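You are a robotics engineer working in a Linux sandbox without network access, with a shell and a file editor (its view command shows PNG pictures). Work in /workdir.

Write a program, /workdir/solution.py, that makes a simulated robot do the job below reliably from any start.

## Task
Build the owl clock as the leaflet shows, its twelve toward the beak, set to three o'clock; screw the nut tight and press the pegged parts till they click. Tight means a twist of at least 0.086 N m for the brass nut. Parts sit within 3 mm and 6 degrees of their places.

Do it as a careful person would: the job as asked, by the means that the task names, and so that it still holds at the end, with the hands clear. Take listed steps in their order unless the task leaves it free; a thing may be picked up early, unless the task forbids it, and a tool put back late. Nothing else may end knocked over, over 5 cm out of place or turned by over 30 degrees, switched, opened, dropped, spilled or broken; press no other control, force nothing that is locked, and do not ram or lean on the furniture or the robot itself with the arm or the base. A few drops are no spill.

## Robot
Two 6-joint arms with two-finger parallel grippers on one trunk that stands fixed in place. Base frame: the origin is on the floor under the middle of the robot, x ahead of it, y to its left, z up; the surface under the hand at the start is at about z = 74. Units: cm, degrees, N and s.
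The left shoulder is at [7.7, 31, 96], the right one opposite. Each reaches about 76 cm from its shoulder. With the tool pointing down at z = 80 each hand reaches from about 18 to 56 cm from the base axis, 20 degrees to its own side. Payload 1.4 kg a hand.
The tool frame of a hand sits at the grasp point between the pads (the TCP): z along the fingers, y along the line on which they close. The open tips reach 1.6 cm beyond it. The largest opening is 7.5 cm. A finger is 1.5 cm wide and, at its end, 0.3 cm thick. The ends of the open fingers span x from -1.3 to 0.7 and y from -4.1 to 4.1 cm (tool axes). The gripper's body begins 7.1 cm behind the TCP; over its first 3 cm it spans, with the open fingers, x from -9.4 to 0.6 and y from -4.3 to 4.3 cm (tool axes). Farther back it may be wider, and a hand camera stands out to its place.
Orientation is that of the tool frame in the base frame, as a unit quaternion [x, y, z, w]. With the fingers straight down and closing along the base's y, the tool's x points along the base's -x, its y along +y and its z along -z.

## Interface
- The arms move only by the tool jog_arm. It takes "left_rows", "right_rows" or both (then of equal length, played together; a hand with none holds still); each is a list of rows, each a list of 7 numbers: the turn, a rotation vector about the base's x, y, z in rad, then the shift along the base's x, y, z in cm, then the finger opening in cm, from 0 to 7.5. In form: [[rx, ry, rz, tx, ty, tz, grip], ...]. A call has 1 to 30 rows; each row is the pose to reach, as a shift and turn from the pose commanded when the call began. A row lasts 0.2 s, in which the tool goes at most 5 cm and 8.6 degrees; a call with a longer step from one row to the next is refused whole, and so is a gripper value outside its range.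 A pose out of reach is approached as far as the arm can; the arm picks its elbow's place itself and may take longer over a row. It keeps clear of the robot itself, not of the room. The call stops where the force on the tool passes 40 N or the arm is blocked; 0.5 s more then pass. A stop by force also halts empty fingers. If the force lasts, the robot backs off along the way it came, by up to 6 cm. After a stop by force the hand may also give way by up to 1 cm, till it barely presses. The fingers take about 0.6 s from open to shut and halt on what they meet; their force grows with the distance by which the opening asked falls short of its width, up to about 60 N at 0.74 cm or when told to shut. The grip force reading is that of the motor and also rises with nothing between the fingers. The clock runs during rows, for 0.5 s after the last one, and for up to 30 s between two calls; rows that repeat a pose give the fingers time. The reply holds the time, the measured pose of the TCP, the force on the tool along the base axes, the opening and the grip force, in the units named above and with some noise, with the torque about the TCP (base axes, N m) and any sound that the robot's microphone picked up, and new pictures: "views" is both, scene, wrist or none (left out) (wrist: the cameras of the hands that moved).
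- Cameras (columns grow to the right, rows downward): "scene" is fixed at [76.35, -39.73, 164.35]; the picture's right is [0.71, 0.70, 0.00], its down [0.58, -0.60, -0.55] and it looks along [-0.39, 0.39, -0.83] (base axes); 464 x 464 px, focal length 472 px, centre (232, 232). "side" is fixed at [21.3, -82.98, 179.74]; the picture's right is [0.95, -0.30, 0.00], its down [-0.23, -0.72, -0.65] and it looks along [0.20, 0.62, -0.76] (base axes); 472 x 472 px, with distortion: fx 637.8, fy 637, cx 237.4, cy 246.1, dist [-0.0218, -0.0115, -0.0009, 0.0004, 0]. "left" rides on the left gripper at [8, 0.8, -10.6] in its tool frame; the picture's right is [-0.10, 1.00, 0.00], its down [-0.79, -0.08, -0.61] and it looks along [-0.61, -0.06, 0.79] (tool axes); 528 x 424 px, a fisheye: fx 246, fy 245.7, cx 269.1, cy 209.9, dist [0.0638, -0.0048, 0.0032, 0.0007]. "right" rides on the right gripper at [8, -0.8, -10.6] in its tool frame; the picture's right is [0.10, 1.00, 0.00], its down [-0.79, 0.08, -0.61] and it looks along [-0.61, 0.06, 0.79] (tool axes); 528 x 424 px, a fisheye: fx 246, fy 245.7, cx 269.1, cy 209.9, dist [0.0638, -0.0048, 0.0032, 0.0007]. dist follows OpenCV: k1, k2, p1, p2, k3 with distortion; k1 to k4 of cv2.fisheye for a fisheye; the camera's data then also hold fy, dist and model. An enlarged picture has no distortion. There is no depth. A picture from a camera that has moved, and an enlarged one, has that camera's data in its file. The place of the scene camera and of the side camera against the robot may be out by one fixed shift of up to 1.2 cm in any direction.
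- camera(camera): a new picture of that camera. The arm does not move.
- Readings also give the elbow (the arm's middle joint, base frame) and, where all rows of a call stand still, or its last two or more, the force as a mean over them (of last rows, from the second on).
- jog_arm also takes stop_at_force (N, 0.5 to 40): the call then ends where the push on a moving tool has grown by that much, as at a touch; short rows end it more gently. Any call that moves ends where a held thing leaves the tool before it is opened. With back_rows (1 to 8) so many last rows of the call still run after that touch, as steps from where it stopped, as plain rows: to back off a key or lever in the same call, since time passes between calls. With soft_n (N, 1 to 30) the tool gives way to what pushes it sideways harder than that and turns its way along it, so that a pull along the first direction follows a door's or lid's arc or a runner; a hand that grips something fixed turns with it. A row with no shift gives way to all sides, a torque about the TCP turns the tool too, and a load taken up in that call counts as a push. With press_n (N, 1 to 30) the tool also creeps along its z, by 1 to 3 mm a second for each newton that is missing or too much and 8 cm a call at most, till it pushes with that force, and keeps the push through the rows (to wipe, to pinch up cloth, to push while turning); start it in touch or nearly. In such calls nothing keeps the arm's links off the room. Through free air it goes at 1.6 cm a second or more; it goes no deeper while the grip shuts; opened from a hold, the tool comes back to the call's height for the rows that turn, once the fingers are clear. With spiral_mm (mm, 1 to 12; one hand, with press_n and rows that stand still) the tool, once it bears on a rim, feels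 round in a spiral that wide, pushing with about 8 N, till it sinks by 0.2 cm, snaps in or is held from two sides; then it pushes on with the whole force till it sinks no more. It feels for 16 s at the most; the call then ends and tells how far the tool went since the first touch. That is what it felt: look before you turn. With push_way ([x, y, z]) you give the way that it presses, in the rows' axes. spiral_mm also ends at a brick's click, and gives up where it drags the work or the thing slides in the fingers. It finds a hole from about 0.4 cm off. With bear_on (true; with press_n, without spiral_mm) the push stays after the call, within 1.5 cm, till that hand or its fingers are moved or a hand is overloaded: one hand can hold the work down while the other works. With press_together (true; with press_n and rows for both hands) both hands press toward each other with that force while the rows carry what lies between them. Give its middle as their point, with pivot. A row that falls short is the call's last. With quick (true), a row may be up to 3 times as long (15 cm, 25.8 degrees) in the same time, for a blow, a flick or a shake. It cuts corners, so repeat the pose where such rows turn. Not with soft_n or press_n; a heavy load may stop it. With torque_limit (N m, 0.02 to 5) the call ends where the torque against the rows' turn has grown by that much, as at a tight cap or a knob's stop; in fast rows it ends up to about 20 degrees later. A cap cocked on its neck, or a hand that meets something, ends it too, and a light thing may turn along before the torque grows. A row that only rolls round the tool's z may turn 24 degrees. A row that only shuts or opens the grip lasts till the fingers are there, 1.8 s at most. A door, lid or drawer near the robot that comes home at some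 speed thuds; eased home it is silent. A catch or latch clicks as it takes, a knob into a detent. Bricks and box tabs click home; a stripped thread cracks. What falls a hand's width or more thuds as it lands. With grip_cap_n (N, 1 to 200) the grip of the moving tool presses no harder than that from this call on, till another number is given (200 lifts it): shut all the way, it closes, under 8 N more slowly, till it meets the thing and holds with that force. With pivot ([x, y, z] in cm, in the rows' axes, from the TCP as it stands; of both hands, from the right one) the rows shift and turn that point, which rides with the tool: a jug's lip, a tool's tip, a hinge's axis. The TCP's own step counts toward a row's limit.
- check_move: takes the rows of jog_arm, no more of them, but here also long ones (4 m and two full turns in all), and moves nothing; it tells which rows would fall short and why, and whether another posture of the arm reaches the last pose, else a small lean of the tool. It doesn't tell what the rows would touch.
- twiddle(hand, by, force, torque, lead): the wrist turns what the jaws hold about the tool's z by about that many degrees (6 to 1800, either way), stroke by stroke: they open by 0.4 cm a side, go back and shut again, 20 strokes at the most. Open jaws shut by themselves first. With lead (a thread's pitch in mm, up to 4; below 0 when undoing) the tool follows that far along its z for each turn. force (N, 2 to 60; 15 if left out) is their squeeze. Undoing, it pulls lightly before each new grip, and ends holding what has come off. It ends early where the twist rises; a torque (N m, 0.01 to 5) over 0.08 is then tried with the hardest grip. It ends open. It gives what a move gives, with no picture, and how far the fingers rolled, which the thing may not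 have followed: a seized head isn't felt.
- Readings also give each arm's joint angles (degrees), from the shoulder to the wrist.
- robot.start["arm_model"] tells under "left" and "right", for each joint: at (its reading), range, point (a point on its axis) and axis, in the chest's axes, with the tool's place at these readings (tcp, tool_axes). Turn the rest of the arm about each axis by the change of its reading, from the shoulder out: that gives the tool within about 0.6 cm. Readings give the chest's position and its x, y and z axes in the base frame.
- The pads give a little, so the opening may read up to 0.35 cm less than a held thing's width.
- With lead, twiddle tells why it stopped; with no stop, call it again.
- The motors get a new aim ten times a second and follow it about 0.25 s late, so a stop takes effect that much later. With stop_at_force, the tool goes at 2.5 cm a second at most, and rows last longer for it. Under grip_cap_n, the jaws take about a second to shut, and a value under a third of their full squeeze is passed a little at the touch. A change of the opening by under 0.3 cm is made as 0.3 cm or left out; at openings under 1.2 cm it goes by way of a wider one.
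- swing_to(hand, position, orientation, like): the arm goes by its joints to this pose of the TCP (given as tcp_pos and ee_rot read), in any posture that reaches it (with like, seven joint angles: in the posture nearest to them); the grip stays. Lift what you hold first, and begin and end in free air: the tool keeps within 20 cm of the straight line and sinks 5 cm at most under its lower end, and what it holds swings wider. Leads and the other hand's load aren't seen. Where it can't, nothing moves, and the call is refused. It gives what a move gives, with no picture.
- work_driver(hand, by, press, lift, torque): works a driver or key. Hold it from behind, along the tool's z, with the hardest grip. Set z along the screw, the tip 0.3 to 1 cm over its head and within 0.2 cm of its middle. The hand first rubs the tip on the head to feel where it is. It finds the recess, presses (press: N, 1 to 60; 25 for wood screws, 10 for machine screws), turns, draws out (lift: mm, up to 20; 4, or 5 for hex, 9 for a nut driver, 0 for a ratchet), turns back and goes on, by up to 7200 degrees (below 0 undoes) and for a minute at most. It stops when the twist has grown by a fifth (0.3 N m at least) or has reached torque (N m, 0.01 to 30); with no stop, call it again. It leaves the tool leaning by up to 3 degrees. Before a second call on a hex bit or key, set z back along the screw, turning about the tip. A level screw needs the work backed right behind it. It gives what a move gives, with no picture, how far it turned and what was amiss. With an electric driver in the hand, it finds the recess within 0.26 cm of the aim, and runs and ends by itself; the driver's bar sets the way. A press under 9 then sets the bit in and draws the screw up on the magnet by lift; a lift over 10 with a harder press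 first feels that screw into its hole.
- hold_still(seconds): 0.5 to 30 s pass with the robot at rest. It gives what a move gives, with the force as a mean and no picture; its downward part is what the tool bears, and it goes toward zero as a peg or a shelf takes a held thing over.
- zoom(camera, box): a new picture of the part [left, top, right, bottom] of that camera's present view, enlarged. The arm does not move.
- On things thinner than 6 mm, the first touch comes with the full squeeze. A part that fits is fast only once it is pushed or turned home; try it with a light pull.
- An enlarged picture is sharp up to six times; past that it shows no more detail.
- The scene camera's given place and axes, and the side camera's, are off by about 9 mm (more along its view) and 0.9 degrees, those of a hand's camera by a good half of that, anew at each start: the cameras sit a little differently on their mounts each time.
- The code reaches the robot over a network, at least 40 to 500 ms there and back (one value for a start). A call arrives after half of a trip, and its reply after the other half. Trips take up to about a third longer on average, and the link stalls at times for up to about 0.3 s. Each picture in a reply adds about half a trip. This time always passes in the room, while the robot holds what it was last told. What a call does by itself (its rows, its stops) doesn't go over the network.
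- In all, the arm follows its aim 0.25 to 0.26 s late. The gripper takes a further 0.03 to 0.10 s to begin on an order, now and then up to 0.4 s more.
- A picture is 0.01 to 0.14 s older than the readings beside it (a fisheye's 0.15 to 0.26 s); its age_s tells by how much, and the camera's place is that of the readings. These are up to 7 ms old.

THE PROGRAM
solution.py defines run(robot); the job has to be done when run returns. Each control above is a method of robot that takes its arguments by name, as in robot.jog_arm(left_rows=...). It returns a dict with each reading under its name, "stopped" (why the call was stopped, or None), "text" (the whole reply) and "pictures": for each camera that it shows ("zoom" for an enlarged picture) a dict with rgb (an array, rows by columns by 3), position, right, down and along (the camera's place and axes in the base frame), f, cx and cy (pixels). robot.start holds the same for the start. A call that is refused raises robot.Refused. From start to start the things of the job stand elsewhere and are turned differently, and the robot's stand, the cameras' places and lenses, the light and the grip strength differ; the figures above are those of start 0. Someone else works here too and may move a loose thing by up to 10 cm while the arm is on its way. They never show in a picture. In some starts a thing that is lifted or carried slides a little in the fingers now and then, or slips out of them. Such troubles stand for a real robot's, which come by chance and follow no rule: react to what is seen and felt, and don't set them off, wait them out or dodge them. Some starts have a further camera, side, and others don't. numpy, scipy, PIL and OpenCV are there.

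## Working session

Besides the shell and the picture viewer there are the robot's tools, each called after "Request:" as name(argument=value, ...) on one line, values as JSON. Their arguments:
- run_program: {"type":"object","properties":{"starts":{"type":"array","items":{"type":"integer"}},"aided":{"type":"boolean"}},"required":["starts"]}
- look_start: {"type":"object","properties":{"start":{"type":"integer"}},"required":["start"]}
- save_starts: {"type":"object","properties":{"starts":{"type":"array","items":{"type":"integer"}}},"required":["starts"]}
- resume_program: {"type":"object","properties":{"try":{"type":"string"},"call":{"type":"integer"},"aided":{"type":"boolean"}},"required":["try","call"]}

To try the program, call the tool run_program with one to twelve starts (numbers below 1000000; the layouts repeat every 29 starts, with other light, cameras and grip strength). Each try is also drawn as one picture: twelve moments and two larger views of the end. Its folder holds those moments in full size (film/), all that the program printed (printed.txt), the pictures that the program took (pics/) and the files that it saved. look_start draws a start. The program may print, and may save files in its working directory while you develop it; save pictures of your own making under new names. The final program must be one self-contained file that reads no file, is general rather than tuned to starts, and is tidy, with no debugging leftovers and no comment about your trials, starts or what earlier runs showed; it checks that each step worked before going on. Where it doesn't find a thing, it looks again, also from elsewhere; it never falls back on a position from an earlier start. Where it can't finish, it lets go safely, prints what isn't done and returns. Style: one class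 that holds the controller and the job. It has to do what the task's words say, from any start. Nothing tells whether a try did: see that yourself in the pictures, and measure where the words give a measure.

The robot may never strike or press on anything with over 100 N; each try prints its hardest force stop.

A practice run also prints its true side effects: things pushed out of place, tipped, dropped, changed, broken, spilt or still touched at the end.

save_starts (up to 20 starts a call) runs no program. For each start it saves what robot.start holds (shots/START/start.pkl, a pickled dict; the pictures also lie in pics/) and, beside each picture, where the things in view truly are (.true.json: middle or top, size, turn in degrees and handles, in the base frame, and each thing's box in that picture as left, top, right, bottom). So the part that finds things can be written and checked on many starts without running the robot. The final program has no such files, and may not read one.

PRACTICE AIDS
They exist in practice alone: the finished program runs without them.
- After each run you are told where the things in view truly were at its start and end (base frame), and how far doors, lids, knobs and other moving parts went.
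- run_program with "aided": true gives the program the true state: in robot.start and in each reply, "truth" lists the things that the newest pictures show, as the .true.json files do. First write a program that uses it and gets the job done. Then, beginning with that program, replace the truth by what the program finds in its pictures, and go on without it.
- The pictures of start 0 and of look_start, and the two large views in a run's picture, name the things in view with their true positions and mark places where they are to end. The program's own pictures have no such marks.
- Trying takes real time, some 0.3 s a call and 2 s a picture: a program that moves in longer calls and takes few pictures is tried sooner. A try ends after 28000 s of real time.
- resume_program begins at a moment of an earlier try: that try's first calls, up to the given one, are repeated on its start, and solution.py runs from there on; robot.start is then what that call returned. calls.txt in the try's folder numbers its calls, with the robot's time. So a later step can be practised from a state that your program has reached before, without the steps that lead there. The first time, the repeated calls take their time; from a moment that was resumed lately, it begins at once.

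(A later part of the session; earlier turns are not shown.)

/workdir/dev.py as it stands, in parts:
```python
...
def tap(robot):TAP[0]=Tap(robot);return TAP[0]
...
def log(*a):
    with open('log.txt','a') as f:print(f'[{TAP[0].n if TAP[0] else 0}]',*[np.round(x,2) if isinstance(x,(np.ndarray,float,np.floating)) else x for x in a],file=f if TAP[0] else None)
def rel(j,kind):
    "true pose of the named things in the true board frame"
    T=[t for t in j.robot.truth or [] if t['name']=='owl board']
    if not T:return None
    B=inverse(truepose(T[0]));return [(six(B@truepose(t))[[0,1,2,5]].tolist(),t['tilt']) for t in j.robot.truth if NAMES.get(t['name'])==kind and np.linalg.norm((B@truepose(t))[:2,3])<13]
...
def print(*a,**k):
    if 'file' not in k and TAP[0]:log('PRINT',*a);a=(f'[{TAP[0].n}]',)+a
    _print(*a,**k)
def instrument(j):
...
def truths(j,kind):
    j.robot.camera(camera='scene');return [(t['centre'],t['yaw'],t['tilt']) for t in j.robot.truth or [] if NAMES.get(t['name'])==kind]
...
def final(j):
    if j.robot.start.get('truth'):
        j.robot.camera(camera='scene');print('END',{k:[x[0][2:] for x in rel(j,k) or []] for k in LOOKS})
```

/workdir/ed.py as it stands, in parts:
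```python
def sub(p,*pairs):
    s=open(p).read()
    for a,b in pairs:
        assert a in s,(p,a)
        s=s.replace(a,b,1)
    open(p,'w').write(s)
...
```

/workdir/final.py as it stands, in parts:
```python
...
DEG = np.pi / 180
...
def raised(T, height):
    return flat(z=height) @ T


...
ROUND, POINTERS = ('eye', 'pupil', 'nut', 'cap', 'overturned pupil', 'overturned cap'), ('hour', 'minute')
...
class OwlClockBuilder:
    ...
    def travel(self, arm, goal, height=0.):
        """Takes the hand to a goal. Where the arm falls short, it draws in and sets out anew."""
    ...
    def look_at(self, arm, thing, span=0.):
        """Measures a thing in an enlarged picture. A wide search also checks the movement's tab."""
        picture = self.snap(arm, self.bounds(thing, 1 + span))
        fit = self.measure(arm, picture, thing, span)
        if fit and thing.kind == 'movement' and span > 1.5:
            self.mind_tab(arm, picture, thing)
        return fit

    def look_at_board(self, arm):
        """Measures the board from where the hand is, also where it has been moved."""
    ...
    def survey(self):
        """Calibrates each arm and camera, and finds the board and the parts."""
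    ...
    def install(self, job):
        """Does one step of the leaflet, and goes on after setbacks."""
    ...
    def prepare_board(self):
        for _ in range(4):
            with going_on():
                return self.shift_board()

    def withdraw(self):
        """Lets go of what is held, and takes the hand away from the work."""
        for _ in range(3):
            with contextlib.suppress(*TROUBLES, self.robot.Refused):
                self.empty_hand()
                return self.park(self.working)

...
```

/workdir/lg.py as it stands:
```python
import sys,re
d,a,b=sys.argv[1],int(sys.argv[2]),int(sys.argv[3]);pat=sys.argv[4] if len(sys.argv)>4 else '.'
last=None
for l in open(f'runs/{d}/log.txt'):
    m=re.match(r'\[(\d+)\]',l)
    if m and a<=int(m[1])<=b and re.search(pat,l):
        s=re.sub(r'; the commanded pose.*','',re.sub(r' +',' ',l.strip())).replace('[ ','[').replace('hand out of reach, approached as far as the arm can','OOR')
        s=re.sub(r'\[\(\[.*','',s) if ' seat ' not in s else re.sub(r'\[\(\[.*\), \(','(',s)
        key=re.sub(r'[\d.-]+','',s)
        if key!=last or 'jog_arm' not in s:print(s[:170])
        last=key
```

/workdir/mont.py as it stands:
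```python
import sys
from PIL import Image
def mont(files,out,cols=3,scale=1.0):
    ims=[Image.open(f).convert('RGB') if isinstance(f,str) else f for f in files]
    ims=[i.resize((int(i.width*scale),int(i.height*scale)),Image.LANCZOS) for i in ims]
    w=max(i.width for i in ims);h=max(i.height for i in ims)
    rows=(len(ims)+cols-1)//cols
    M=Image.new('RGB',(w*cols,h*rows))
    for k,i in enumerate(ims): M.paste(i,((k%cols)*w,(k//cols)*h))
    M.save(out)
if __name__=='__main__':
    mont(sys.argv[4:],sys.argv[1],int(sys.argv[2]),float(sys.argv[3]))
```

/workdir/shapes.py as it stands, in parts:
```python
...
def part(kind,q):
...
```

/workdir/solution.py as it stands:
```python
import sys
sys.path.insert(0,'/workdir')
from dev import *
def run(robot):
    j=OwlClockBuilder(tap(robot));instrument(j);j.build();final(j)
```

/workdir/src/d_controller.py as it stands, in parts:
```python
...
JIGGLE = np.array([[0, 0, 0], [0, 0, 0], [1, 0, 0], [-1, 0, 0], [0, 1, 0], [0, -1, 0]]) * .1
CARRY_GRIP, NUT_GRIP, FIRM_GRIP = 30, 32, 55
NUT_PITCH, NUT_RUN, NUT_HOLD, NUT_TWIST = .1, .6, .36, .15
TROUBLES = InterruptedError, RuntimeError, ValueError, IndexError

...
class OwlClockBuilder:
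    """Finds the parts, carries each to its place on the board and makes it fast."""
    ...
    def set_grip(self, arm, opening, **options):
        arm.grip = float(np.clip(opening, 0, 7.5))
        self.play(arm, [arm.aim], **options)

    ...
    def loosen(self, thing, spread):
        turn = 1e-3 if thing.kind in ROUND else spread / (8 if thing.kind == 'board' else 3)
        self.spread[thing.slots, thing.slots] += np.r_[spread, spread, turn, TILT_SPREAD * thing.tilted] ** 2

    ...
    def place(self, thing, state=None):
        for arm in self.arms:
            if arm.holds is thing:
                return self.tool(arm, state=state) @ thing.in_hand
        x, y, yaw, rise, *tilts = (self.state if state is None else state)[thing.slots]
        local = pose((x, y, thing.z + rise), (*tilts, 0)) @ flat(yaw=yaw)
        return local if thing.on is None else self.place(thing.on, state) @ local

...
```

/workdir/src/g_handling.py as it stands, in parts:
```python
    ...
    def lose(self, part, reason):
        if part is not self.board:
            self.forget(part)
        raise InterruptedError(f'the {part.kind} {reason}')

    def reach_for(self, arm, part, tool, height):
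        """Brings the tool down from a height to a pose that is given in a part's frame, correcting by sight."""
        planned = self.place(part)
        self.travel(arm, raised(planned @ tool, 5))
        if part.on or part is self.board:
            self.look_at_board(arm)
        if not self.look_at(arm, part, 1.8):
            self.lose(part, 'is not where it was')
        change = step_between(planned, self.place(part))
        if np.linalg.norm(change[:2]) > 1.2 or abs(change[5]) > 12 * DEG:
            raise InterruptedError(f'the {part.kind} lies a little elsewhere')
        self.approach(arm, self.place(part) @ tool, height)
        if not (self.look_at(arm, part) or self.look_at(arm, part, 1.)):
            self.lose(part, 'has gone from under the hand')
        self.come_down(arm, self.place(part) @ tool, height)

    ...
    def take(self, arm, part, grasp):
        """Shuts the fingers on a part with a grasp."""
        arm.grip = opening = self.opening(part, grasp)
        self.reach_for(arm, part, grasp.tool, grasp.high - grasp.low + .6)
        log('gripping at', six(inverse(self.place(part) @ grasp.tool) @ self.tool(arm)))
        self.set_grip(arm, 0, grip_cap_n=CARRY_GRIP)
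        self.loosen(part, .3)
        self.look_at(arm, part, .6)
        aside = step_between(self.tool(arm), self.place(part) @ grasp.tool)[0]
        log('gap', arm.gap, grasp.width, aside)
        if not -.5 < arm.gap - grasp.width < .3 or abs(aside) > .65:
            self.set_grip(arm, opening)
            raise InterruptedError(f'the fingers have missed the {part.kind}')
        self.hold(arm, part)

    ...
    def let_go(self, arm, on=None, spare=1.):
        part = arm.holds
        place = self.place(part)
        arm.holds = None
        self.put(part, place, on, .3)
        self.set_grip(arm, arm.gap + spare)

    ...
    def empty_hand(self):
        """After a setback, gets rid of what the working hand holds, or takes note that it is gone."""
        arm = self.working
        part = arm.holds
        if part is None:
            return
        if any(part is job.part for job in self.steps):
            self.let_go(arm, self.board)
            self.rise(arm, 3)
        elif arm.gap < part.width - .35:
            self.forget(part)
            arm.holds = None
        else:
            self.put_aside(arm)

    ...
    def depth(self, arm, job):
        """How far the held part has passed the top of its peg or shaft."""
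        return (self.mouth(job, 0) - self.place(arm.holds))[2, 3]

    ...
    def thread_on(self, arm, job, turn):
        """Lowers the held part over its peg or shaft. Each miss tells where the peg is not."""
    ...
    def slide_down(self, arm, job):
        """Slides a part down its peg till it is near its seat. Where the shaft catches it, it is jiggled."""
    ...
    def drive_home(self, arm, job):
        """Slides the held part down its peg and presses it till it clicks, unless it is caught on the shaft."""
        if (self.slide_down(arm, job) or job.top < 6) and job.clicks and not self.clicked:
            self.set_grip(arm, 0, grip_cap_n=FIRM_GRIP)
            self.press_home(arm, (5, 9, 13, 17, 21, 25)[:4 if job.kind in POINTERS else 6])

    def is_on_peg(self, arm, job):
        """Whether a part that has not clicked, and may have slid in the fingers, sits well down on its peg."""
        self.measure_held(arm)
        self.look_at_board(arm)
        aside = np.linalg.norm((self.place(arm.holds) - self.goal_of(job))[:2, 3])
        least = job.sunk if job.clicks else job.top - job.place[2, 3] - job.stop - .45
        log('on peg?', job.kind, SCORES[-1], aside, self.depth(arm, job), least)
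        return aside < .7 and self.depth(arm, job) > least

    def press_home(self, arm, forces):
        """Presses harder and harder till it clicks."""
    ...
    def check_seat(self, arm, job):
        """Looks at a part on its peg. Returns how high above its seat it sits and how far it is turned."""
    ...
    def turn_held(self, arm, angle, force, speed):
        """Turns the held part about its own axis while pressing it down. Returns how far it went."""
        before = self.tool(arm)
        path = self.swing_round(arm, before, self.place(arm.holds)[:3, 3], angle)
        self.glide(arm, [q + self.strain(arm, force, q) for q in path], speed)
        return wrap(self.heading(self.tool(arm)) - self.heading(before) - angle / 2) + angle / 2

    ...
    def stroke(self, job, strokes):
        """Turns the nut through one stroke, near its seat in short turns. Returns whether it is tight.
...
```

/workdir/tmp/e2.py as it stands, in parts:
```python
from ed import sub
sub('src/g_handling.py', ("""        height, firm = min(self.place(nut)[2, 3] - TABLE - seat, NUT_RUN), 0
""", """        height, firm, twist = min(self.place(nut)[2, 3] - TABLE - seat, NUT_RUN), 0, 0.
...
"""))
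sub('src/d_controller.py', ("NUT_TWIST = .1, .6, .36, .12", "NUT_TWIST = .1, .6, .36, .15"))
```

```bash
cd /workdir; python lg.py 042_start70 435 560 | cut -c1-170; for d in runs/042_start*; do grep -E " turned " $d/log.txt | tail -6 | awk '{printf "(%s %s %s %s) ", $3,$4,$5,$6} END{print ""}';  done
```

```text
[438] seat pupil 0.83 [-0.02 0.02 0.12 -0.1 -0.14 -0. ] -0.06 ([3.63, 11.49, 2.1, 96.0], 0)]
[438] DONE 8 pupil 
[438] CHECKPOINT step8
[438] plan movement left 8.0 0.36 [37.78 28.76 9.28] False
[440] tab [16.23 1.06 2. 1.29]
[445] gripping at [0.11 -0.09 0.26 0.3 0.24 -0.18]
[447] gap 5.12 5.1 -0.09
[449] lifted [-0. -0.06 0.26 -0.27 -0.18 -0.5 ] [-0. -0.08 0.23 0.38 -0.17 -0.52] [(0.38, 86)]
[461] dip movement 0 3 [-0. 0.02] 0 0.42
[463] push 5 [0.1 -0.6 10. ] 77.91
[464] push 9 [-1.1 0.9 12.9] 77.85
[465] push 13 [4.8 -2.9 18.3] 77.77
[466] push 17 [-0.4 0.9 21.4] 77.69
[467] push 21 [-2.4 3.3 24.6] 77.61
[468] push 25 [-4.5 4.3 28.3] 77.23
[471] on peg? movement (0.95, 92) 0.04 0.2 0.3
[471] PRINT Setback: the movement has not gone onto its peg.
[481] blob [36.66 -9.74] 41.1 True movement 0.78 True [74.] [36.32 -10.12 73.9 0. 0.4 -39.86]
[481] tab [1.49 1.07 12.44 2. ]
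[481] plan movement left 16.0 1.26 [36.29 -10.07 140.14] False
[483] tab [19.49 1.17 5.4 1.27]
[486] gripping at [-0.04 0.01 0.04 -0. 0.15 -0.01]
[488] gap 5.12 5.1 0.01
[490] lifted [0.02 0.02 0.05 -0.13 -0.06 0.1 ] [0. -0. 0.12 -2.36 0.11 0.1 ] [(0.41, 96)]
[503] dip movement 0 4 [0.05 -0.03] 0 0.46
[505] push 5 [1.5 -0.6 10.5] 78.14
[506] push 9 [2.2 -1.2 13.7] 78.08
[507] push 13 [1.1 0.3 16.9] 78.0
[508] push 17 [3.4 -1.8 20.4] 77.84
[509] push 21 [1.1 0. 25.3] 77.68
[510] push 25 [1.9 0.1 27.7] 77.49
[513] on peg? movement (0.96, 109) 0.14 0.24 0.3
[513] PRINT Setback: the movement has not gone onto its peg.
[523] blob [36.44 -9.75] 40.7 True movement 0.79 True [74.] [35.88 -9.87 74.19 0.43 0.03 40.28]
[523] tab [13.95 0.98 2. 1.6 ]
[523] plan movement right 16.0 1.39 [35.94 -9.96 40.28] False
[528] tab [14.67 0.75 0.94 1.37]
[531] gripping at [0.09 0.05 0.06 0.12 0.11 -0.21]
[533] gap 5.12 5.1 -0.09
[535] lifted [-0.02 0.08 0.09 0.13 0.14 -0.16] [-0.01 0.09 0.07 -0.38 0.3 -0.13] [(0.93, 192)]
[544] dip movement 0 1 [-0.07 -0.05] 0 0.12
[550] dip movement 1 1 [-0. -0.02] 0 0.09
[556] dip movement 2 0 [0.09 -0.02] 0 0.72
[558] push 5 [-0.8 -0.1 9.2] 77.82
[559] push 9 [-1.9 -0.8 12.3] 77.76
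[560] push 13 [-4.3 -1.5 16.8] 77.67
(0.07 -15.0 0.28 1) (0.07 -5.0 0.24 0) (0.07 -5.0 0.25 1) (0.07 -5.0 0.2 0) (0.07 -5.0 0.33 1) (0.07 -5.0 0.44 2) 
(0.24 -219.9 0.05 0) (0.21 -219.97 0.09 0) (0.17 -219.7 0.11 0) (0.12 -219.86 0.32 1) (0.09 -23.85 0.34 1) (0.09 -5.0 0.35 2) 
(0.06 -15.0 0.11 0) (0.05 -15.0 0.1 0) (0.05 -15.0 0.21 0) (0.04 -5.0 0.23 0) (0.04 -5.0 0.35 1) (0.04 -5.0 0.39 2) 
(0.14 -219.97 0.08 0) (0.09 -169.51 0.1 0) (0.09 -15.0 0.1 0) (0.08 -15.0 0.2 0) (0.08 -5.0 0.26 1) (0.08 -5.0 0.32 2) 
(0.05 -15.0 0.1 0) (0.05 -15.0 0.09 0) (0.04 -15.0 0.23 1) (0.04 -5.0 0.16 0) (0.04 -5.0 0.33 1) (0.04 -5.0 0.39 2) 
(0.09 -15.0 0.09 0) (0.08 -15.0 0.06 0) (0.08 -15.0 0.1 0) (0.08 -15.0 0.27 1) (0.06 -15.0 0.35 1) (0.06 -5.0 0.38 2) 
(0.22 -219.92 0.08 0) (0.2 -219.89 0.05 0) (0.17 -219.98 0.08 0) (0.1 -219.9 0.38 1) (0.08 -15.0 0.33 1) (0.08 -5.0 0.27 2) 
(0.08 -15.0 0.06 0) (0.07 -15.0 0.11 0) (0.07 -15.0 0.07 0) (0.06 -15.0 0.11 0) (0.06 -15.0 0.33 1) (0.06 -5.0 0.39 2) 
```

```bash
cd /workdir; python lg.py 042_start72 655 790 | cut -c1-170; python lg.py 042_start71 575 640 | cut -c1-170
```

```text
[656] on peg? hour (0.89, 150) 0.17 1.47 0.3
[660] seat hour 0.61 [-0.05 -0.05 -0.65 0.24 -0.25 4.23] 0.83 [([-0.07, -0.02, 4.3, -83.0], 0)]
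[663] PRINT Setback: the hour is not where it was.
[666] blob [37.63 6.87] 6.3 True pupil 0.59 False [77.21 78. ] [36.63 8.61 75.26 3.89 10.05 0.42]
[669] blob [38.91 7.08] 7.0 True hour 0.62 False [77.21 78. ] [37.56 6.4 75.7 23.32 40.38 63.81]
[670] blob [45.43 11.44] 1.6 True hour 0.39 False [75.2] [43.91 11.41 75.71 -54.7 13.71 -74.32]
[673] blob [36.18 6.41] 5.7 True pupil 0.47 True [77.21 78. ] [35.45 9.03 76.79 -0.18 0.03 -0. ]
[676] blob [42.55 18.65] 1.7 True hour 0.18 True [74. 75.2] [43.34 18.34 73.96 0.04 0.07 55.17]
[677] blob [82.58 15.88] 5.1 False hour 0.47 True [74.] [83.53 15.68 73.99 0.28 -0.03 75.14]
[678] blob [41.48 11.36] 1.9 True hour 0.25 True [75.2 77.21] [41.75 11.86 77.18 0.37 -0.1 -96.96]
[679] blob [35.4 5.65] 6.0 True hour 0.59 True [77.21 78. ] [35.14 9.62 78.21 -0.14 -0.07 -173.5 ]
[681] surprise board 214.21 0.6 64 [-0.81 0.09 0.15 0.15 -0.32 -1.6 ]
[682] blob [41.65 19.43] 3.5 True pupil 0.2 True [74.] [43.34 18.69 73.99 -0.03 -0.05 0. ]
[683] blob [46.78 6.88] 2.3 True hour 0.57 False [75.2 76.1] [47.2 12.93 76.54 -31.61 38.47 -166.07]
[685] surprise board 204.52 0.52 150 [-0.8 -0.46 0.27 0.36 -0.31 -0.71]
[686] blob [26.15 13.37] 2.0 True hour 0.54 False [74.] [24.7 14.39 75.86 98.37 -3.46 132.52]
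[687] blob [40.14 20.16] 4.5 True hour 0.38 False [74. 75.2] [37.11 18.02 75.67 -32.03 4.84 -123.99]
[688] blob [37.86 12.05] 7.2 True hour 0.55 False [77.21] [33.25 14.58 78.36 25.42 58.26 -110.07]
[689] blob [38.19 3.83] 6.0 True hour 0.7 True [77.21 78. ] [35.97 8.31 77.29 -0.09 -0.8 -174.81]
[689] plan hour right 16.0 3.21 [35.8 8.6 -174.31] False
[695] PRINT Setback: the hour lies a little elsewhere.
[695] plan hour left 0.0 2.25 [35.17 9.66 -173.45] False
[701] PRINT Setback: the hour is not where it was.
[704] blob [37.68 6.84] 6.2 True pupil 0.6 False [77.21 78. ] [36.75 8.49 75.07 2.63 9.61 0.19]
[707] blob [38.9 7.05] 6.9 True hour 0.6 False [77.21 78. ] [35.3 9.64 78.21 1.66 -1.43 -173.89]
[707] plan hour left 8.0 3.09 [35.27 9.65 -173.56] False
[710] PRINT Setback: the hour is not where it was.
[713] blob [37.65 6.84] 6.2 True pupil 0.59 False [77.21 78. ] [36.74 8.49 75.05 2.86 9.18 -0.35]
[716] blob [38.91 7.07] 6.8 True hour 0.56 False [77.21 78. ] [38.04 6.08 75.21 23.36 41.11 66.87]
[717] blob [45.47 11.37] 1.6 True hour 0.56 False [75.2] [43.15 11.7 76.12 -43.82 22.88 -84.25]
[720] blob [36.16 6.5 ] 5.6 True pupil 0.65 False [77.21 78. ] [35.86 8.51 75.08 18.23 -18.62 1.26]
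[723] blob [42.43 18.7 ] 1.6 True hour 0.2 True [74. 75.2] [43.33 18.35 74.01 0.01 0.08 54.88]
[724] blob [82.6 15.92] 5.3 False hour 0.46 True [74.] [83.51 15.7 73.99 0.28 -0.05 75.12]
[725] blob [41.45 11.39] 1.9 True hour 0.25 True [75.2 77.21] [41.78 11.88 77.21 0.37 -0.1 -97.12]
[726] blob [35.42 5.75] 5.9 True hour 0.6 True [77.21 78. ] [35.13 9.57 78.21 -0.23 -0.2 -173.39]
[728] surprise board 219.14 0.6 64 [-0.71 0.2 0.13 0.06 -0.33 -1.74]
[729] blob [41.66 19.47] 3.4 True pupil 0.21 True [74.] [43.38 18.7 74. -0.02 -0.05 0. ]
[730] blob [46.82 6.86] 2.3 True hour 0.56 False [75.2 76.1] [47.2 13.02 76.61 -31.89 38.76 -166.05]
[732] surprise board 198.91 0.52 150 [-0.8 -0.42 0.27 0.37 -0.31 -0.74]
[733] blob [26.15 13.49] 2.2 True hour 0.51 False [74.] [24.86 14.19 75.62 103.75 -12.4 137.45]
[734] blob [40.54 19.94] 4.0 True hour 0.38 False [74.] [39.18 17.96 75.71 23.92 33.54 23.83]
[735] blob [37.88 11.96] 6.9 True hour 0.31 False [77.21] [31.15 17.29 78.15 7.25 38.81 -120.33]
[736] blob [38.2 3.87] 6.0 True hour 0.63 True [77.21 78. ] [35.84 8.52 77.45 -0.09 -0.69 -174.46]
[736] plan hour right 8.0 3.6 [35.74 8.74 -174.42] False
[746] gripping at [0.06 0.12 0.28 -0.12 -0.05 0.15]
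[748] gap 1.5 1.57 0.03
[750] lifted [-0.05 0.11 0.39 0.47 1.54 5.09] [-0.06 0.11 0.39 0.03 1.17 4.91] [(0.15, 17)]
[753] PRINT Setback: the hour has slid in the fingers.
[764] blob [28.2 -15.01] 4.6 True hour 0.85 True [74.] [28.32 -15.8 73.94 -0.08 0.07 0.48]
[764] plan hour right 8.0 2.17 [28.31 -15.81 0.48] False
[771] gripping at [-0.03 -0.06 0.12 0.16 0.02 0.06]
[773] gap 1.5 1.57 -0.0
[775] lifted [-0. 0.01 0.13 -0.16 -0.09 0.19] [0.01 -0.02 0.09 -0.71 -0.62 0.02] [(0.15, 15)]
[784] dip hour 0 1 [-0.04 0.06] 0 0.74
[785] slid [0.03 -0.1 -0.19]
[787] jog_arm None | heard: snap
[787] push 5 [-3.4 -4.9 8.9] 79.7
[575] gripping at [-0.12 -0.1 0.08 0.04 -0.19 0.1 ]
[577] gap 0.61 0.6 0.14
[579] lifted [0.09 -0.02 0.12 0.05 0.21 2.57] [0.1 -0.03 0.12 -0.07 0.12 2.62] [(0.94, 255)]
[589] dip face 0 2 [-0.07 -0.09] 0 0.67
[590] slid [0.19 -0.12 -1.15]
[592] slid [0.2 -0.04 -1.04]
[594] slid [0.14 0.01 -0.99]
[596] slid [0.2 -0.02 -1.02]
[598] slid [0.18 -0.05 -1.01]
[600] slid [0.16 0.02 -0.95]
[601] SLID face [-0.06 -0.06 0.06 -3.55 1.42 0.17] 0.37 0.93
[602] on peg? face (1.0, 118) 0.2 2.22 2.85
[602] PRINT Setback: the face has not gone onto its peg.
[604] SLID face [0.03 0.03 -0.1 2.23 -0.26 0.19] 0.0 0.95
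[612] blob [40.58 -2.54] 132.2 True face 0.96 True [74.] [40.33 -2.19 74.09 -0.24 0.2 62.02]
[612] plan face left 8.0 0.09 [40.36 -2.22 62.01] False
[619] gripping at [0.06 -0.08 0.08 0.07 -0.1 -0.04]
[621] gap 0.5 0.6 -0.03
[623] lifted [0.04 -0.06 0.04 0.3 -0.12 0.57] [0.04 -0.04 0.06 0.2 -0.15 0.58] [(0.94, 257)]
[631] dip face 0 1 [0.03 -0.07] 0 0.54
[632] slid [0.04 -0.05 -0.11]
[634] on peg? face (0.86, 130) 0.09 3.5 2.85
[638] seat face 0.85 [-0.03 0.02 -0.04 -0.09 0.02 1.23] 0.1 [([-0.06, -0.01, 2.8, 2.0], 0)]
[638] DONE 10 face 
[638] CHECKPOINT step10
[638] plan nut left 0.0 0.28 [29.11 37.16 0. ] False
```

```bash
cd /workdir; f=runs/042_start70/fits; ls $f | awk -F_ '$1+0>=447 && $1+0<=557' | grep movement | grep jpg | tr '\n' ' '; python lg.py 042_start72 630 660 | cut -c1-170;  f=runs/042_start72/fits; ls $f | awk -F_ '$1+0>=640 && $1+0<=665' | grep jpg | tr '\n' ' '
```

```text
0447_movement.jpg 0449_movement.jpg 0452_movement.jpg 0455_movement.jpg 0470_movement.jpg 0473_movement.jpg 0478_movement.jpg 0481_movement.jpg 0483_movement.jpg 0485_movement.jpg 0488_movement.jpg 0490_movement.jpg 0493_movement.jpg 0496_movement.jpg 0512_movement.jpg 0515_movement.jpg 0520_movement.jpg 0523_movement.jpg 0528_movement.jpg 0530_movement.jpg 0533_movement.jpg 0535_movement.jpg 0538_movement.jpg 0541_movement.jpg 0547_movement.jpg 0553_movement.jpg [630] gripping at [0.06 -0.14 0.08 -0.07 0.09 -0.07]
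[632] gap 1.46 1.57 -0.18
[634] lifted [-0.08 0.15 0.1 -0.03 0.11 1.14] [-0.11 0.19 0.06 0.86 0.68 0.84] [(1.0, 61)]
[643] dip hour 0 1 [-0.03 0.03] 0 0.53
[644] slid [0.08 -0.17 -0.83]
[646] slid [-0.03 0.06 -0.81]
[648] slid [-0.09 0.07 -0.81]
[650] slid [-0.06 0.03 -0.82]
[652] slid [0.09 -0.06 -0.79]
[654] slid [-0.05 0.07 -0.82]
[656] on peg? hour (0.89, 150) 0.17 1.47 0.3
[660] seat hour 0.61 [-0.05 -0.05 -0.65 0.24 -0.25 4.23] 0.83 [([-0.07, -0.02, 4.3, -83.0], 0)]
0640_board.jpg 0641_hour.jpg 0641_shaft.jpg 0655_hour.jpg 0656_board.jpg 0659_board.jpg 0660_hour_seat.jpg 0660_shaft.jpg 0662_board.jpg 0663_hour.jpg 0665_board.jpg 
```

```bash
cd /workdir; f=runs/042_start70/fits; python mont.py tmp/m.png 3 1 $f/0455_movement.jpg $f/0470_movement.jpg $f/0496_movement.jpg $f/0512_movement.jpg $f/0541_movement.jpg $f/0553_movement.jpg; f=runs/042_start72/fits; python mont.py tmp/m2.png 4 .75 $f/0641_hour.jpg $f/0655_hour.jpg $f/0660_hour_seat.jpg $f/0663_hour.jpg; grep -E "^\[(45[0-9]|49[0-9]|54[0-9])\] (look|mark)" runs/042_start70/notes.txt | cut -c1-200
```

```text
[452] mark board (0.66, 39) [-0.04 -0.    0.01 -0.09 -0.04 -0.01] [47.55  0.71  0.03  0.    0.    0.  ] [0. 0. 0.]
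[452] look [(0.33, 75), (0.39, 86), (0.66, 39)] [-0.   -0.02 -0.03  0.74  0.04 -0.03]
[455] mark board (0.7, 39) [ 0.05  0.02  0.03 -0.06 -0.02 -0.01] [47.55  0.72  0.03  0.    0.    0.  ] [0. 0. 0.]
[455] look [(0.37, 82), (0.36, 81), (0.7, 39)] [-0.   -0.02 -0.02  0.7   0.04  0.02]
[493] mark board (0.71, 46) [ 0.03  0.01  0.03 -0.08  0.02  0.02] [47.55  0.69  0.03  0.    0.    0.  ] [0. 0. 0.]
[493] look [(0.45, 104), (0.47, 107), (0.71, 46)] [-0.01 -0.03  0.06 -2.33  0.16 -0.09]
[496] mark board (0.68, 30) [-0.04 -0.03  0.03 -0.09  0.01 -0.01] [47.55  0.69  0.03  0.    0.    0.  ] [0. 0. 0.]
[496] look [(0.52, 116), (0.47, 108), (0.68, 30)] [-0.01 -0.01 -0.03  0.46 -0.   -0.3 ]
[541] mark board (0.98, 47) [ 0.02 -0.03  0.01  0.04  0.03 -0.64] [47.54  0.69  0.03  0.    0.    0.  ] [0. 0. 0.]
[541] look [(0.89, 177), (0.85, 170), (0.98, 47)] [ 0.01  0.02 -0.02 -0.57  0.06 -0.23]
[547] mark board (0.95, 40) [ 0.   -0.    0.01  0.11 -0.   -0.62] [47.54  0.69  0.03  0.    0.    0.  ] [0. 0. 0.]
[547] look [(0.85, 176), (0.86, 176), (0.95, 40)] [ 0.02  0.01 -0.02 -0.91 -0.04 -0.32]
```

View /workdir/tmp/m.png

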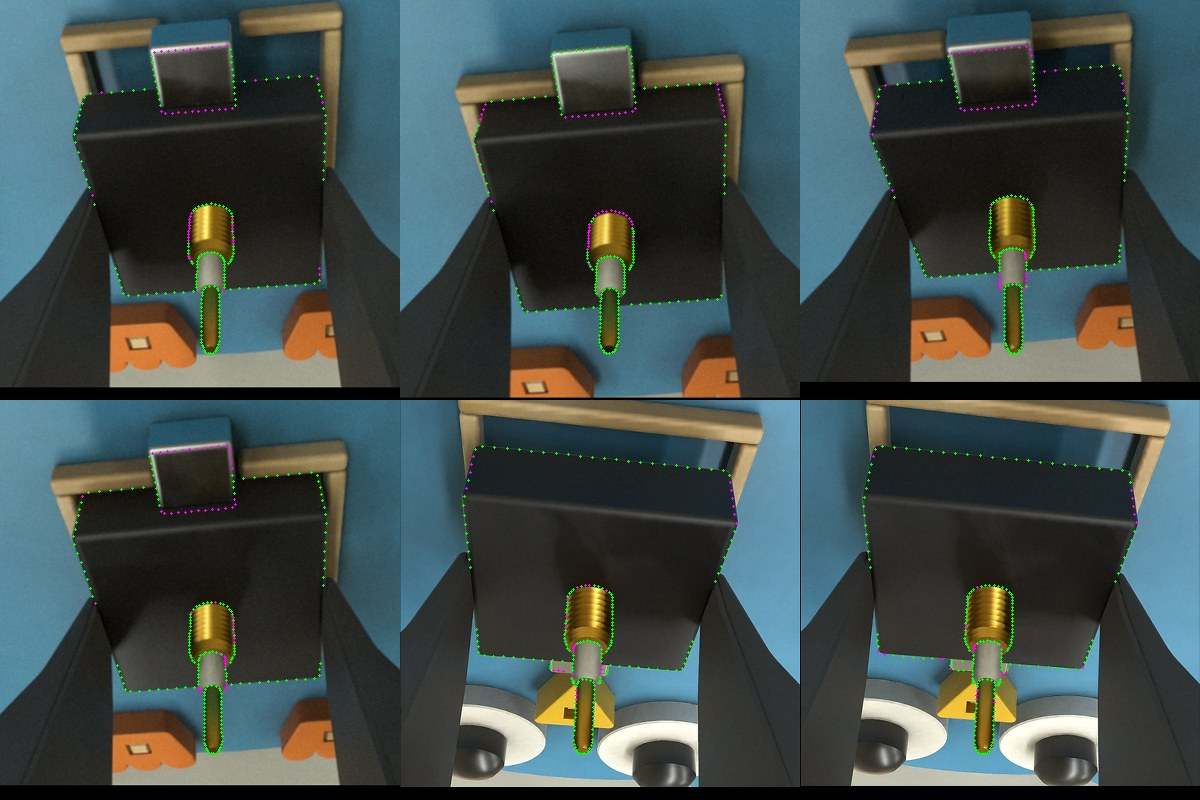

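View /workdir/tmp/m2.png

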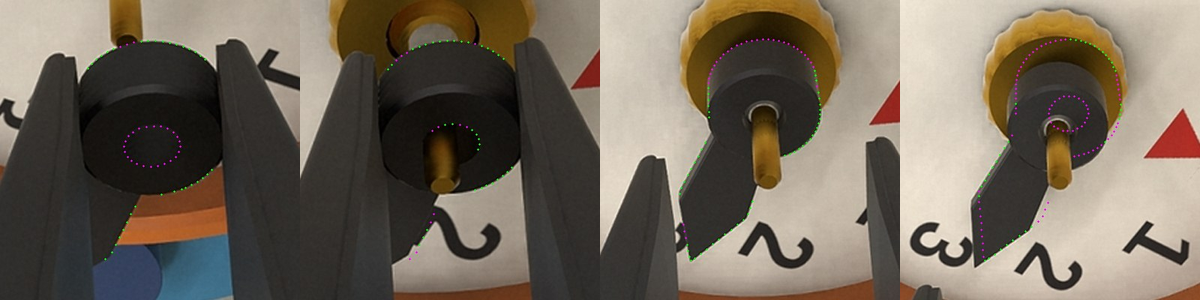

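```bash
cd /workdir; cat > tmp/e3.py <<'EOF'
from ed import sub
sub('src/g_handling.py', ("""        planned = self.place(part)
        self.travel(arm, raised(planned @ tool, 5))
        if part.on or part is self.board:
            self.look_at_board(arm)
        if not self.look_at(arm, part, 1.8):
            self.lose(part, 'is not where it was')
""", """        planned, pegged = self.place(part), self.is_pegged(part)
        self.travel(arm, raised(planned @ tool, 5))
        if part.on or part is self.board:
            self.look_at_board(arm)
        if not (pegged or self.look_at(arm, part, 1.8)):
            self.lose(part, 'is not where it was')
"""), ("""        if not (self.look_at(arm, part) or self.look_at(arm, part, 1.)):
""", """        if not (self.look_at(arm, part) or pegged or self.look_at(arm, part, 1.)):
"""), ("""    def reach_for(self, arm, part, tool, height):
""", """    def is_pegged(self, part):
        return any(part is job.part for job in self.steps)

    def reach_for(self, arm, part, tool, height):
"""), ("""        self.loosen(part, .3)
        self.look_at(arm, part, .6)
""", """        self.loosen(part, .3)
        self.look_at(arm, part, 0 if self.is_pegged(part) else .6)
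"""), ("""        if any(part is job.part for job in self.steps):
            self.let_go(arm, self.board)
""", """        if self.is_pegged(part):
            self.let_go(arm, self.board)
"""), ("""        \"\"\"Slides the held part down its peg and presses it till it clicks, unless it is caught on the shaft.\"\"\"
        if (self.slide_down(arm, job) or job.top < 6) and job.clicks and not self.clicked:
            self.set_grip(arm, 0, grip_cap_n=FIRM_GRIP)
            self.press_home(arm, (5, 9, 13, 17, 21, 25)[:4 if job.kind in POINTERS else 6])
""", """        \"\"\"Slides the held part down its peg and presses it till it clicks, unless it is caught on the shaft.

        The movement's tab may catch beside its notch, and is then worked in by turning to and fro.
        \"\"\"
        if not (self.slide_down(arm, job) or job.top < 6) or not job.clicks or self.clicked:
            return
        self.set_grip(arm, 0, grip_cap_n=FIRM_GRIP)
        if job.kind == 'movement':
            self.press_home(arm, PUSHES[:5])
            for angle in () if self.clicked else (3, -6, 3):
                self.turn_held(arm, angle * DEG, 6, .5)
                log('worked', angle, self.depth(arm, job), rel(self, 'movement'))
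        self.press_home(arm, PUSHES[:4] if job.kind in POINTERS else PUSHES)
"""))
sub('src/d_controller.py', ("CARRY_GRIP, NUT_GRIP, FIRM_GRIP = 30, 32, 55\n", "CARRY_GRIP, NUT_GRIP, FIRM_GRIP = 30, 32, 55\nPUSHES = 5, 9, 13, 17, 21, 25\n"))
EOF
PYTHONPATH=. python tmp/e3.py; python build.py; cat dev.py; cat devflip.py
```

```text
unused globals []
lines 2336 long []
"""development wrapper: concatenates src/*.py, logs calls and fits"""
import re,glob,os,pickle,sys,time
import numpy as np
from PIL import Image
np.set_printoptions(precision=3,suppress=True,linewidth=170)
def source(): return ''.join(open(f).read() for f in sorted(glob.glob('/workdir/src/*.py')))
import linecache
_s=source();linecache.cache['owl']=(len(_s),None,_s.splitlines(True),'owl')
exec(compile(_s,'owl','exec'),globals())
NAMES={'owl wing':'wing','owl foot':'foot','owl beak':'beak','eye disc':'eye','owl pupil':'pupil','clock movement':'movement','clock face':'face','brass nut':'nut','centre cap':'cap','hour hand':'hour','minute hand':'minute','owl board':'board'}
MID=dict(wing=-.8,foot=-.35,beak=-.5,movement=.7,hour=1.38,minute=2.17,board=3.95)
def truepose(t):
    k=NAMES[t['name']];return flat(t['centre'][0],t['centre'][1],t['foot_top_z'][0],(t['yaw']-(90 if k=='hour' else 0))*DEG)@flat(0,-MID.get(k,0))
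def six(T): return np.r_[T[:3,3],turn_of(T)/DEG].round(2)
def drawfit(picture,fit,crop=True,size=400):
    im=picture['rgb'].copy();u=project(picture,apply(fit.pose,fit.edges.points));k=1.
    if crop and len(u):
        c=(u.max(0)+u.min(0))/2;s=max(40,np.ptp(u,axis=0).max()/2*1.25+10);k=size/(2*s)
        im=cv2.warpAffine(im,np.array([[k,0,-(c[0]-s)*k+(k-1)/2],[0,k,-(c[1]-s)*k+(k-1)/2]]),(size,size),flags=cv2.INTER_CUBIC);u=(u-c+s)*k
    for p,g in zip(u,fit.good):cv2.circle(im,(int(p[0]),int(p[1])),1,(0,255,0) if g else (255,0,255),-1)
    return im
class Tap:
    """counts calls; keeps last truth"""
    def __init__(s,r):s._r=r;s.start=r.start;s.Refused=r.Refused;s.n=0;s.truth=r.start.get('truth');s.log=[];s.drop=None
    def __getattr__(s,name):
        def f(**k):
            if name=='jog_arm' and s.drop:
                s.drop[0]-=1
                if s.drop[0]==0:
                    rows=k.get('left_rows') or k['right_rows'];i=int(s.drop[1]*(len(rows)-1));rows+=[list(rows[-1]) for _ in range(min(30-len(rows),max(0,i+8-len(rows))))]
                    for row in rows[i:i+4]:row[6]=min(7.5,s.drop[2]+1.5)
                    log('DROP at row',i,'of',len(rows));s.drop=None
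            r=getattr(s._r,name)(**k);s.n+=1
            if r.get('truth'):s.truth=r['truth']
            odd=[l for l in r.get('text','').splitlines() if not re.match(r'(time_s|(left|right)_[a-z_ ]+|stops so far|chest \w+):|(left|right) joints allow',l)]
            if name in('zoom','camera'):odd=[l for l in odd if 'heard' in l]
            if odd or r.get('stopped'):log('   ',name,r.get('stopped'),'|',' / '.join(odd)[:400])
            s.log.append((name,k,{a:b for a,b in r.items() if a!='pictures'}))
            return r
        return f
    def __getstate__(s):return {}
    def __setstate__(s,d):pass
BEST={};SCORES=[];FITS=[None];SAVE=[True];TAP=[None]
_fit=fit_edges
def fit_edges(picture,model,*a,**k):
    f=_fit(picture,model,*a,**k);FITS[0]=f;SCORES.append((round(float(f.score),2),int(f.count)))
    if SAVE[0] and TAP[0]:
        kind=next((n for n,m in MODELS.items() if m is model),'shaft' if model is SHAFT_ABOVE_FACE else next((n+'_seat' for n,m in MODELS.items() if m[0] is model[0]),'fingers'));os.makedirs('fits',exist_ok=True)
        name=f'fits/{TAP[0].n:04d}_{kind.replace(" ","-")}'
        if f.score>=BEST.get(name,0):
            BEST[name]=f.score;Image.fromarray(drawfit(picture,f)).save(name+'.jpg',quality=88)
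            if kind!='board' or f.score<.6:
                ok,png=cv2.imencode('.png',picture['rgb']);pickle.dump(({x:png if x=='rgb' else y for x,y in picture.items() if x!='smooth'},kind,(a[0],a[1],None,*a[3:]),k),open(name+'.pk2','wb'))
    return f
def tap(robot):TAP[0]=Tap(robot);return TAP[0]
def checkpoint(job,name):
    d={k:v for k,v in vars(job).items() if k not in('robot','reply')};pickle.dump((d,job.robot.start,job.robot.n),open(name+'.pkl','wb'));log('CHECKPOINT',name)
def restore(cls,robot,path):
    d,start,n=pickle.load(open(path,'rb'));job=cls.__new__(cls);vars(job).update(d);job.robot=tap(robot);job.reply=robot.start;job.robot.start=start;job.robot.n=n
    for t in job.things:t.model=SHAFT_ABOVE_FACE if t.kind=='movement' and job.named('face')[0].done else MODELS[t.kind]
    return job
def log(*a):
    with open('log.txt','a') as f:print(f'[{TAP[0].n if TAP[0] else 0}]',*[np.round(x,2) if isinstance(x,(np.ndarray,float,np.floating)) else x for x in a],file=f if TAP[0] else None)
def rel(j,kind):
    "true pose of the named things in the true board frame"
    T=[t for t in j.robot.truth or [] if t['name']=='owl board']
    if not T:return None
    B=inverse(truepose(T[0]));return [(six(B@truepose(t))[[0,1,2,5]].tolist(),t['tilt']) for t in j.robot.truth if NAMES.get(t['name'])==kind and np.linalg.norm((B@truepose(t))[:2,3])<13]
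def force(j,arm):return np.array(j.reply.get(arm.hand+'_mean force') or j.reply[arm.hand+'_contact_force'])
UNITS=np.array([1,1,1,DEG,DEG,DEG])
def note(*a):
    with open('notes.txt','a') as f:print(f'[{TAP[0].n if TAP[0] else 0}]',*[np.round(x,2) if isinstance(x,(np.ndarray,float,np.floating)) else x for x in a],file=f)

_print=print
def print(*a,**k):
    if 'file' not in k and TAP[0]:log('PRINT',*a);a=(f'[{TAP[0].n}]',)+a
    _print(*a,**k)
def instrument(j):
    "checkpoints and comparisons with the truth"
    C=OwlClockBuilder;install,survey=C.install,C.survey
    def s(j):
        survey(j);T=j.robot.start.get('truth')
        if T:
            out=[]
            for t in j.things:
                P=min((truepose(x) for x in T if NAMES.get(x['name'])==t.kind),key=lambda P:np.linalg.norm((P-j.place(t))[:2,3]),default=None)
                if P is not None:out.append(f"{t.kind}:{np.linalg.norm((P-j.place(t))[:2,3]):.1f}/{0 if t.kind in ROUND else wrap(yaw_of(P)-yaw_of(j.place(t)))/DEG:.0f}")
            log('SURVEY',*out)
        checkpoint(j,'survey')
    def i(j,job):
        n=next(k for k,x in enumerate(j.steps) if x is job)
        if job.part and job.part.done:return
        install(j,job);log('DONE',n,job.kind,rel(j,job.kind));checkpoint(j,f'step{n}')
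    C.install,C.survey=i,s
def truths(j,kind):
    j.robot.camera(camera='scene');return [(t['centre'],t['yaw'],t['tilt']) for t in j.robot.truth or [] if NAMES.get(t['name'])==kind]
def dropping(j,seed,which=range(15)):
    "lets each part fall once on its way to its peg; goes on with the next step where one is given up"
    C=OwlClockBuilder;thread_on,install,seek=C.thread_on,C.install,C.seek;rng=np.random.default_rng(seed);todo=set(which)
    def t(j,arm,job,turn):
        n=next(k for k,x in enumerate(j.steps) if x is job)
        if n in todo:todo.discard(n);j.robot.drop=[1 if rng.random()<.75 else 2,rng.uniform(.2,1),arm.holds.width]
        thread_on(j,arm,job,turn)
    def s(j,kind,near=None):
        if near is not None and j.missing(kind):log('TRUTH',kind,truths(j,kind),'near',near)
        seek(j,kind,near)
    def i(j,job):
        try:install(j,job)
        except RuntimeError as e:
            print('GAVE UP',job.kind,e,truths(j,job.kind))
            if job.top>6 or job.kind=='movement':raise
    C.thread_on,C.install,C.seek=t,i,s
def final(j):
    if j.robot.start.get('truth'):
        j.robot.camera(camera='scene');print('END',{k:[x[0][2:] for x in rel(j,k) or []] for k in LOOKS})
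import sys
sys.path.insert(0,'/workdir')
import dev
from dev import *
dev.FLAT+=('nut',);dev.ROUND+=('overturned nut',)
GRASPS['overturned nut']=[Record(**vars(way),lean=lean,tool=tool_on_part(way,lean)) for way in grasp_table('nut') for lean in TAKING_LEANS]
def run(robot):
    j=OwlClockBuilder(tap(robot));instrument(j);j.survey();j.prepare_board()
    C=OwlClockBuilder;seek=C.seek
    def s(j,kind,near=None):
        if near is not None and j.missing(kind):log('TRUTH',kind,truths(j,kind),'near',near)
        seek(j,kind,near)
    C.seek=s
    for n in (0,2,4,9,10,11,12,13):
        job=j.steps[n]
        try:
            if job.kind in dev.FLAT:
                parts=sorted(j.named(job.kind),key=lambda p:j.plan(job,p).cost)
                for p in parts[1:]:p.done=True
                parts[0].kind='overturned '+job.kind;j.lost_at=j.place(parts[0])[:3,3]
            j.install(job)
        except RuntimeError as e:
            print('GAVE UP',job.kind,e,truths(j,job.kind))
            if job.top>6 or job.kind=='movement':break
            with going_on():j.empty_hand()
    j.withdraw();final(j)
```

```bash
cd /workdir; cat > devjam.py <<'EOF'
import sys
sys.path.insert(0,'/workdir')
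import dev
from dev import *
def run(robot):
    j=OwlClockBuilder(tap(robot));instrument(j);j.survey();j.prepare_board()
    seed=int(abs(robot.start['left_tcp_pos'][0]*1000+robot.start['right_tcp_pos'][1]*100));rng=np.random.default_rng(seed)
    C=OwlClockBuilder;thread_on,turn_held,check_seat,stroke,drive_home=C.thread_on,C.turn_held,C.check_seat,C.stroke,C.drive_home
    S=dict(movement=rng.choice([-1,1])*2.6,face=rng.choice([-1,1])*6.5,hour=rng.choice([-1,1])*8,minute=rng.choice([-1,1])*8)
    F=dict(tight=False,twist=rng.random()<.5,skip={'hour','minute'});log('MODE',S,F)
    def t(j,arm,job,turn):
        thread_on(j,arm,job,turn+S.pop(job.kind,0)*DEG)
    def th(j,arm,angle,force,speed):
        if force==6 and not F['twist']:return 0
        return turn_held(j,arm,angle,force,speed)
    def cs(j,arm,job):
        r=check_seat(j,arm,job)
        if r and job.kind=='face' and not F['tight']:r.turn=0.
        return r
    def st(j,job,strokes):
        r=stroke(j,job,strokes);F['tight']|=r;return r
    def dh(j,arm,job):
        if job.kind in F['skip']:
            F['skip'].discard(job.kind);j.slide_down(arm,job);return
        drive_home(j,arm,job)
    C.thread_on,C.turn_held,C.check_seat,C.stroke,C.drive_home=t,th,cs,st,dh
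    for n in (9,10,11,12,13):
        job=j.steps[n]
        try:j.install(job)
        except RuntimeError as e:
            print('GAVE UP',job.kind,e,truths(j,job.kind));break
    j.withdraw();final(j)
EOF
cp devjam.py solution.py
```

```text
(no output)
```

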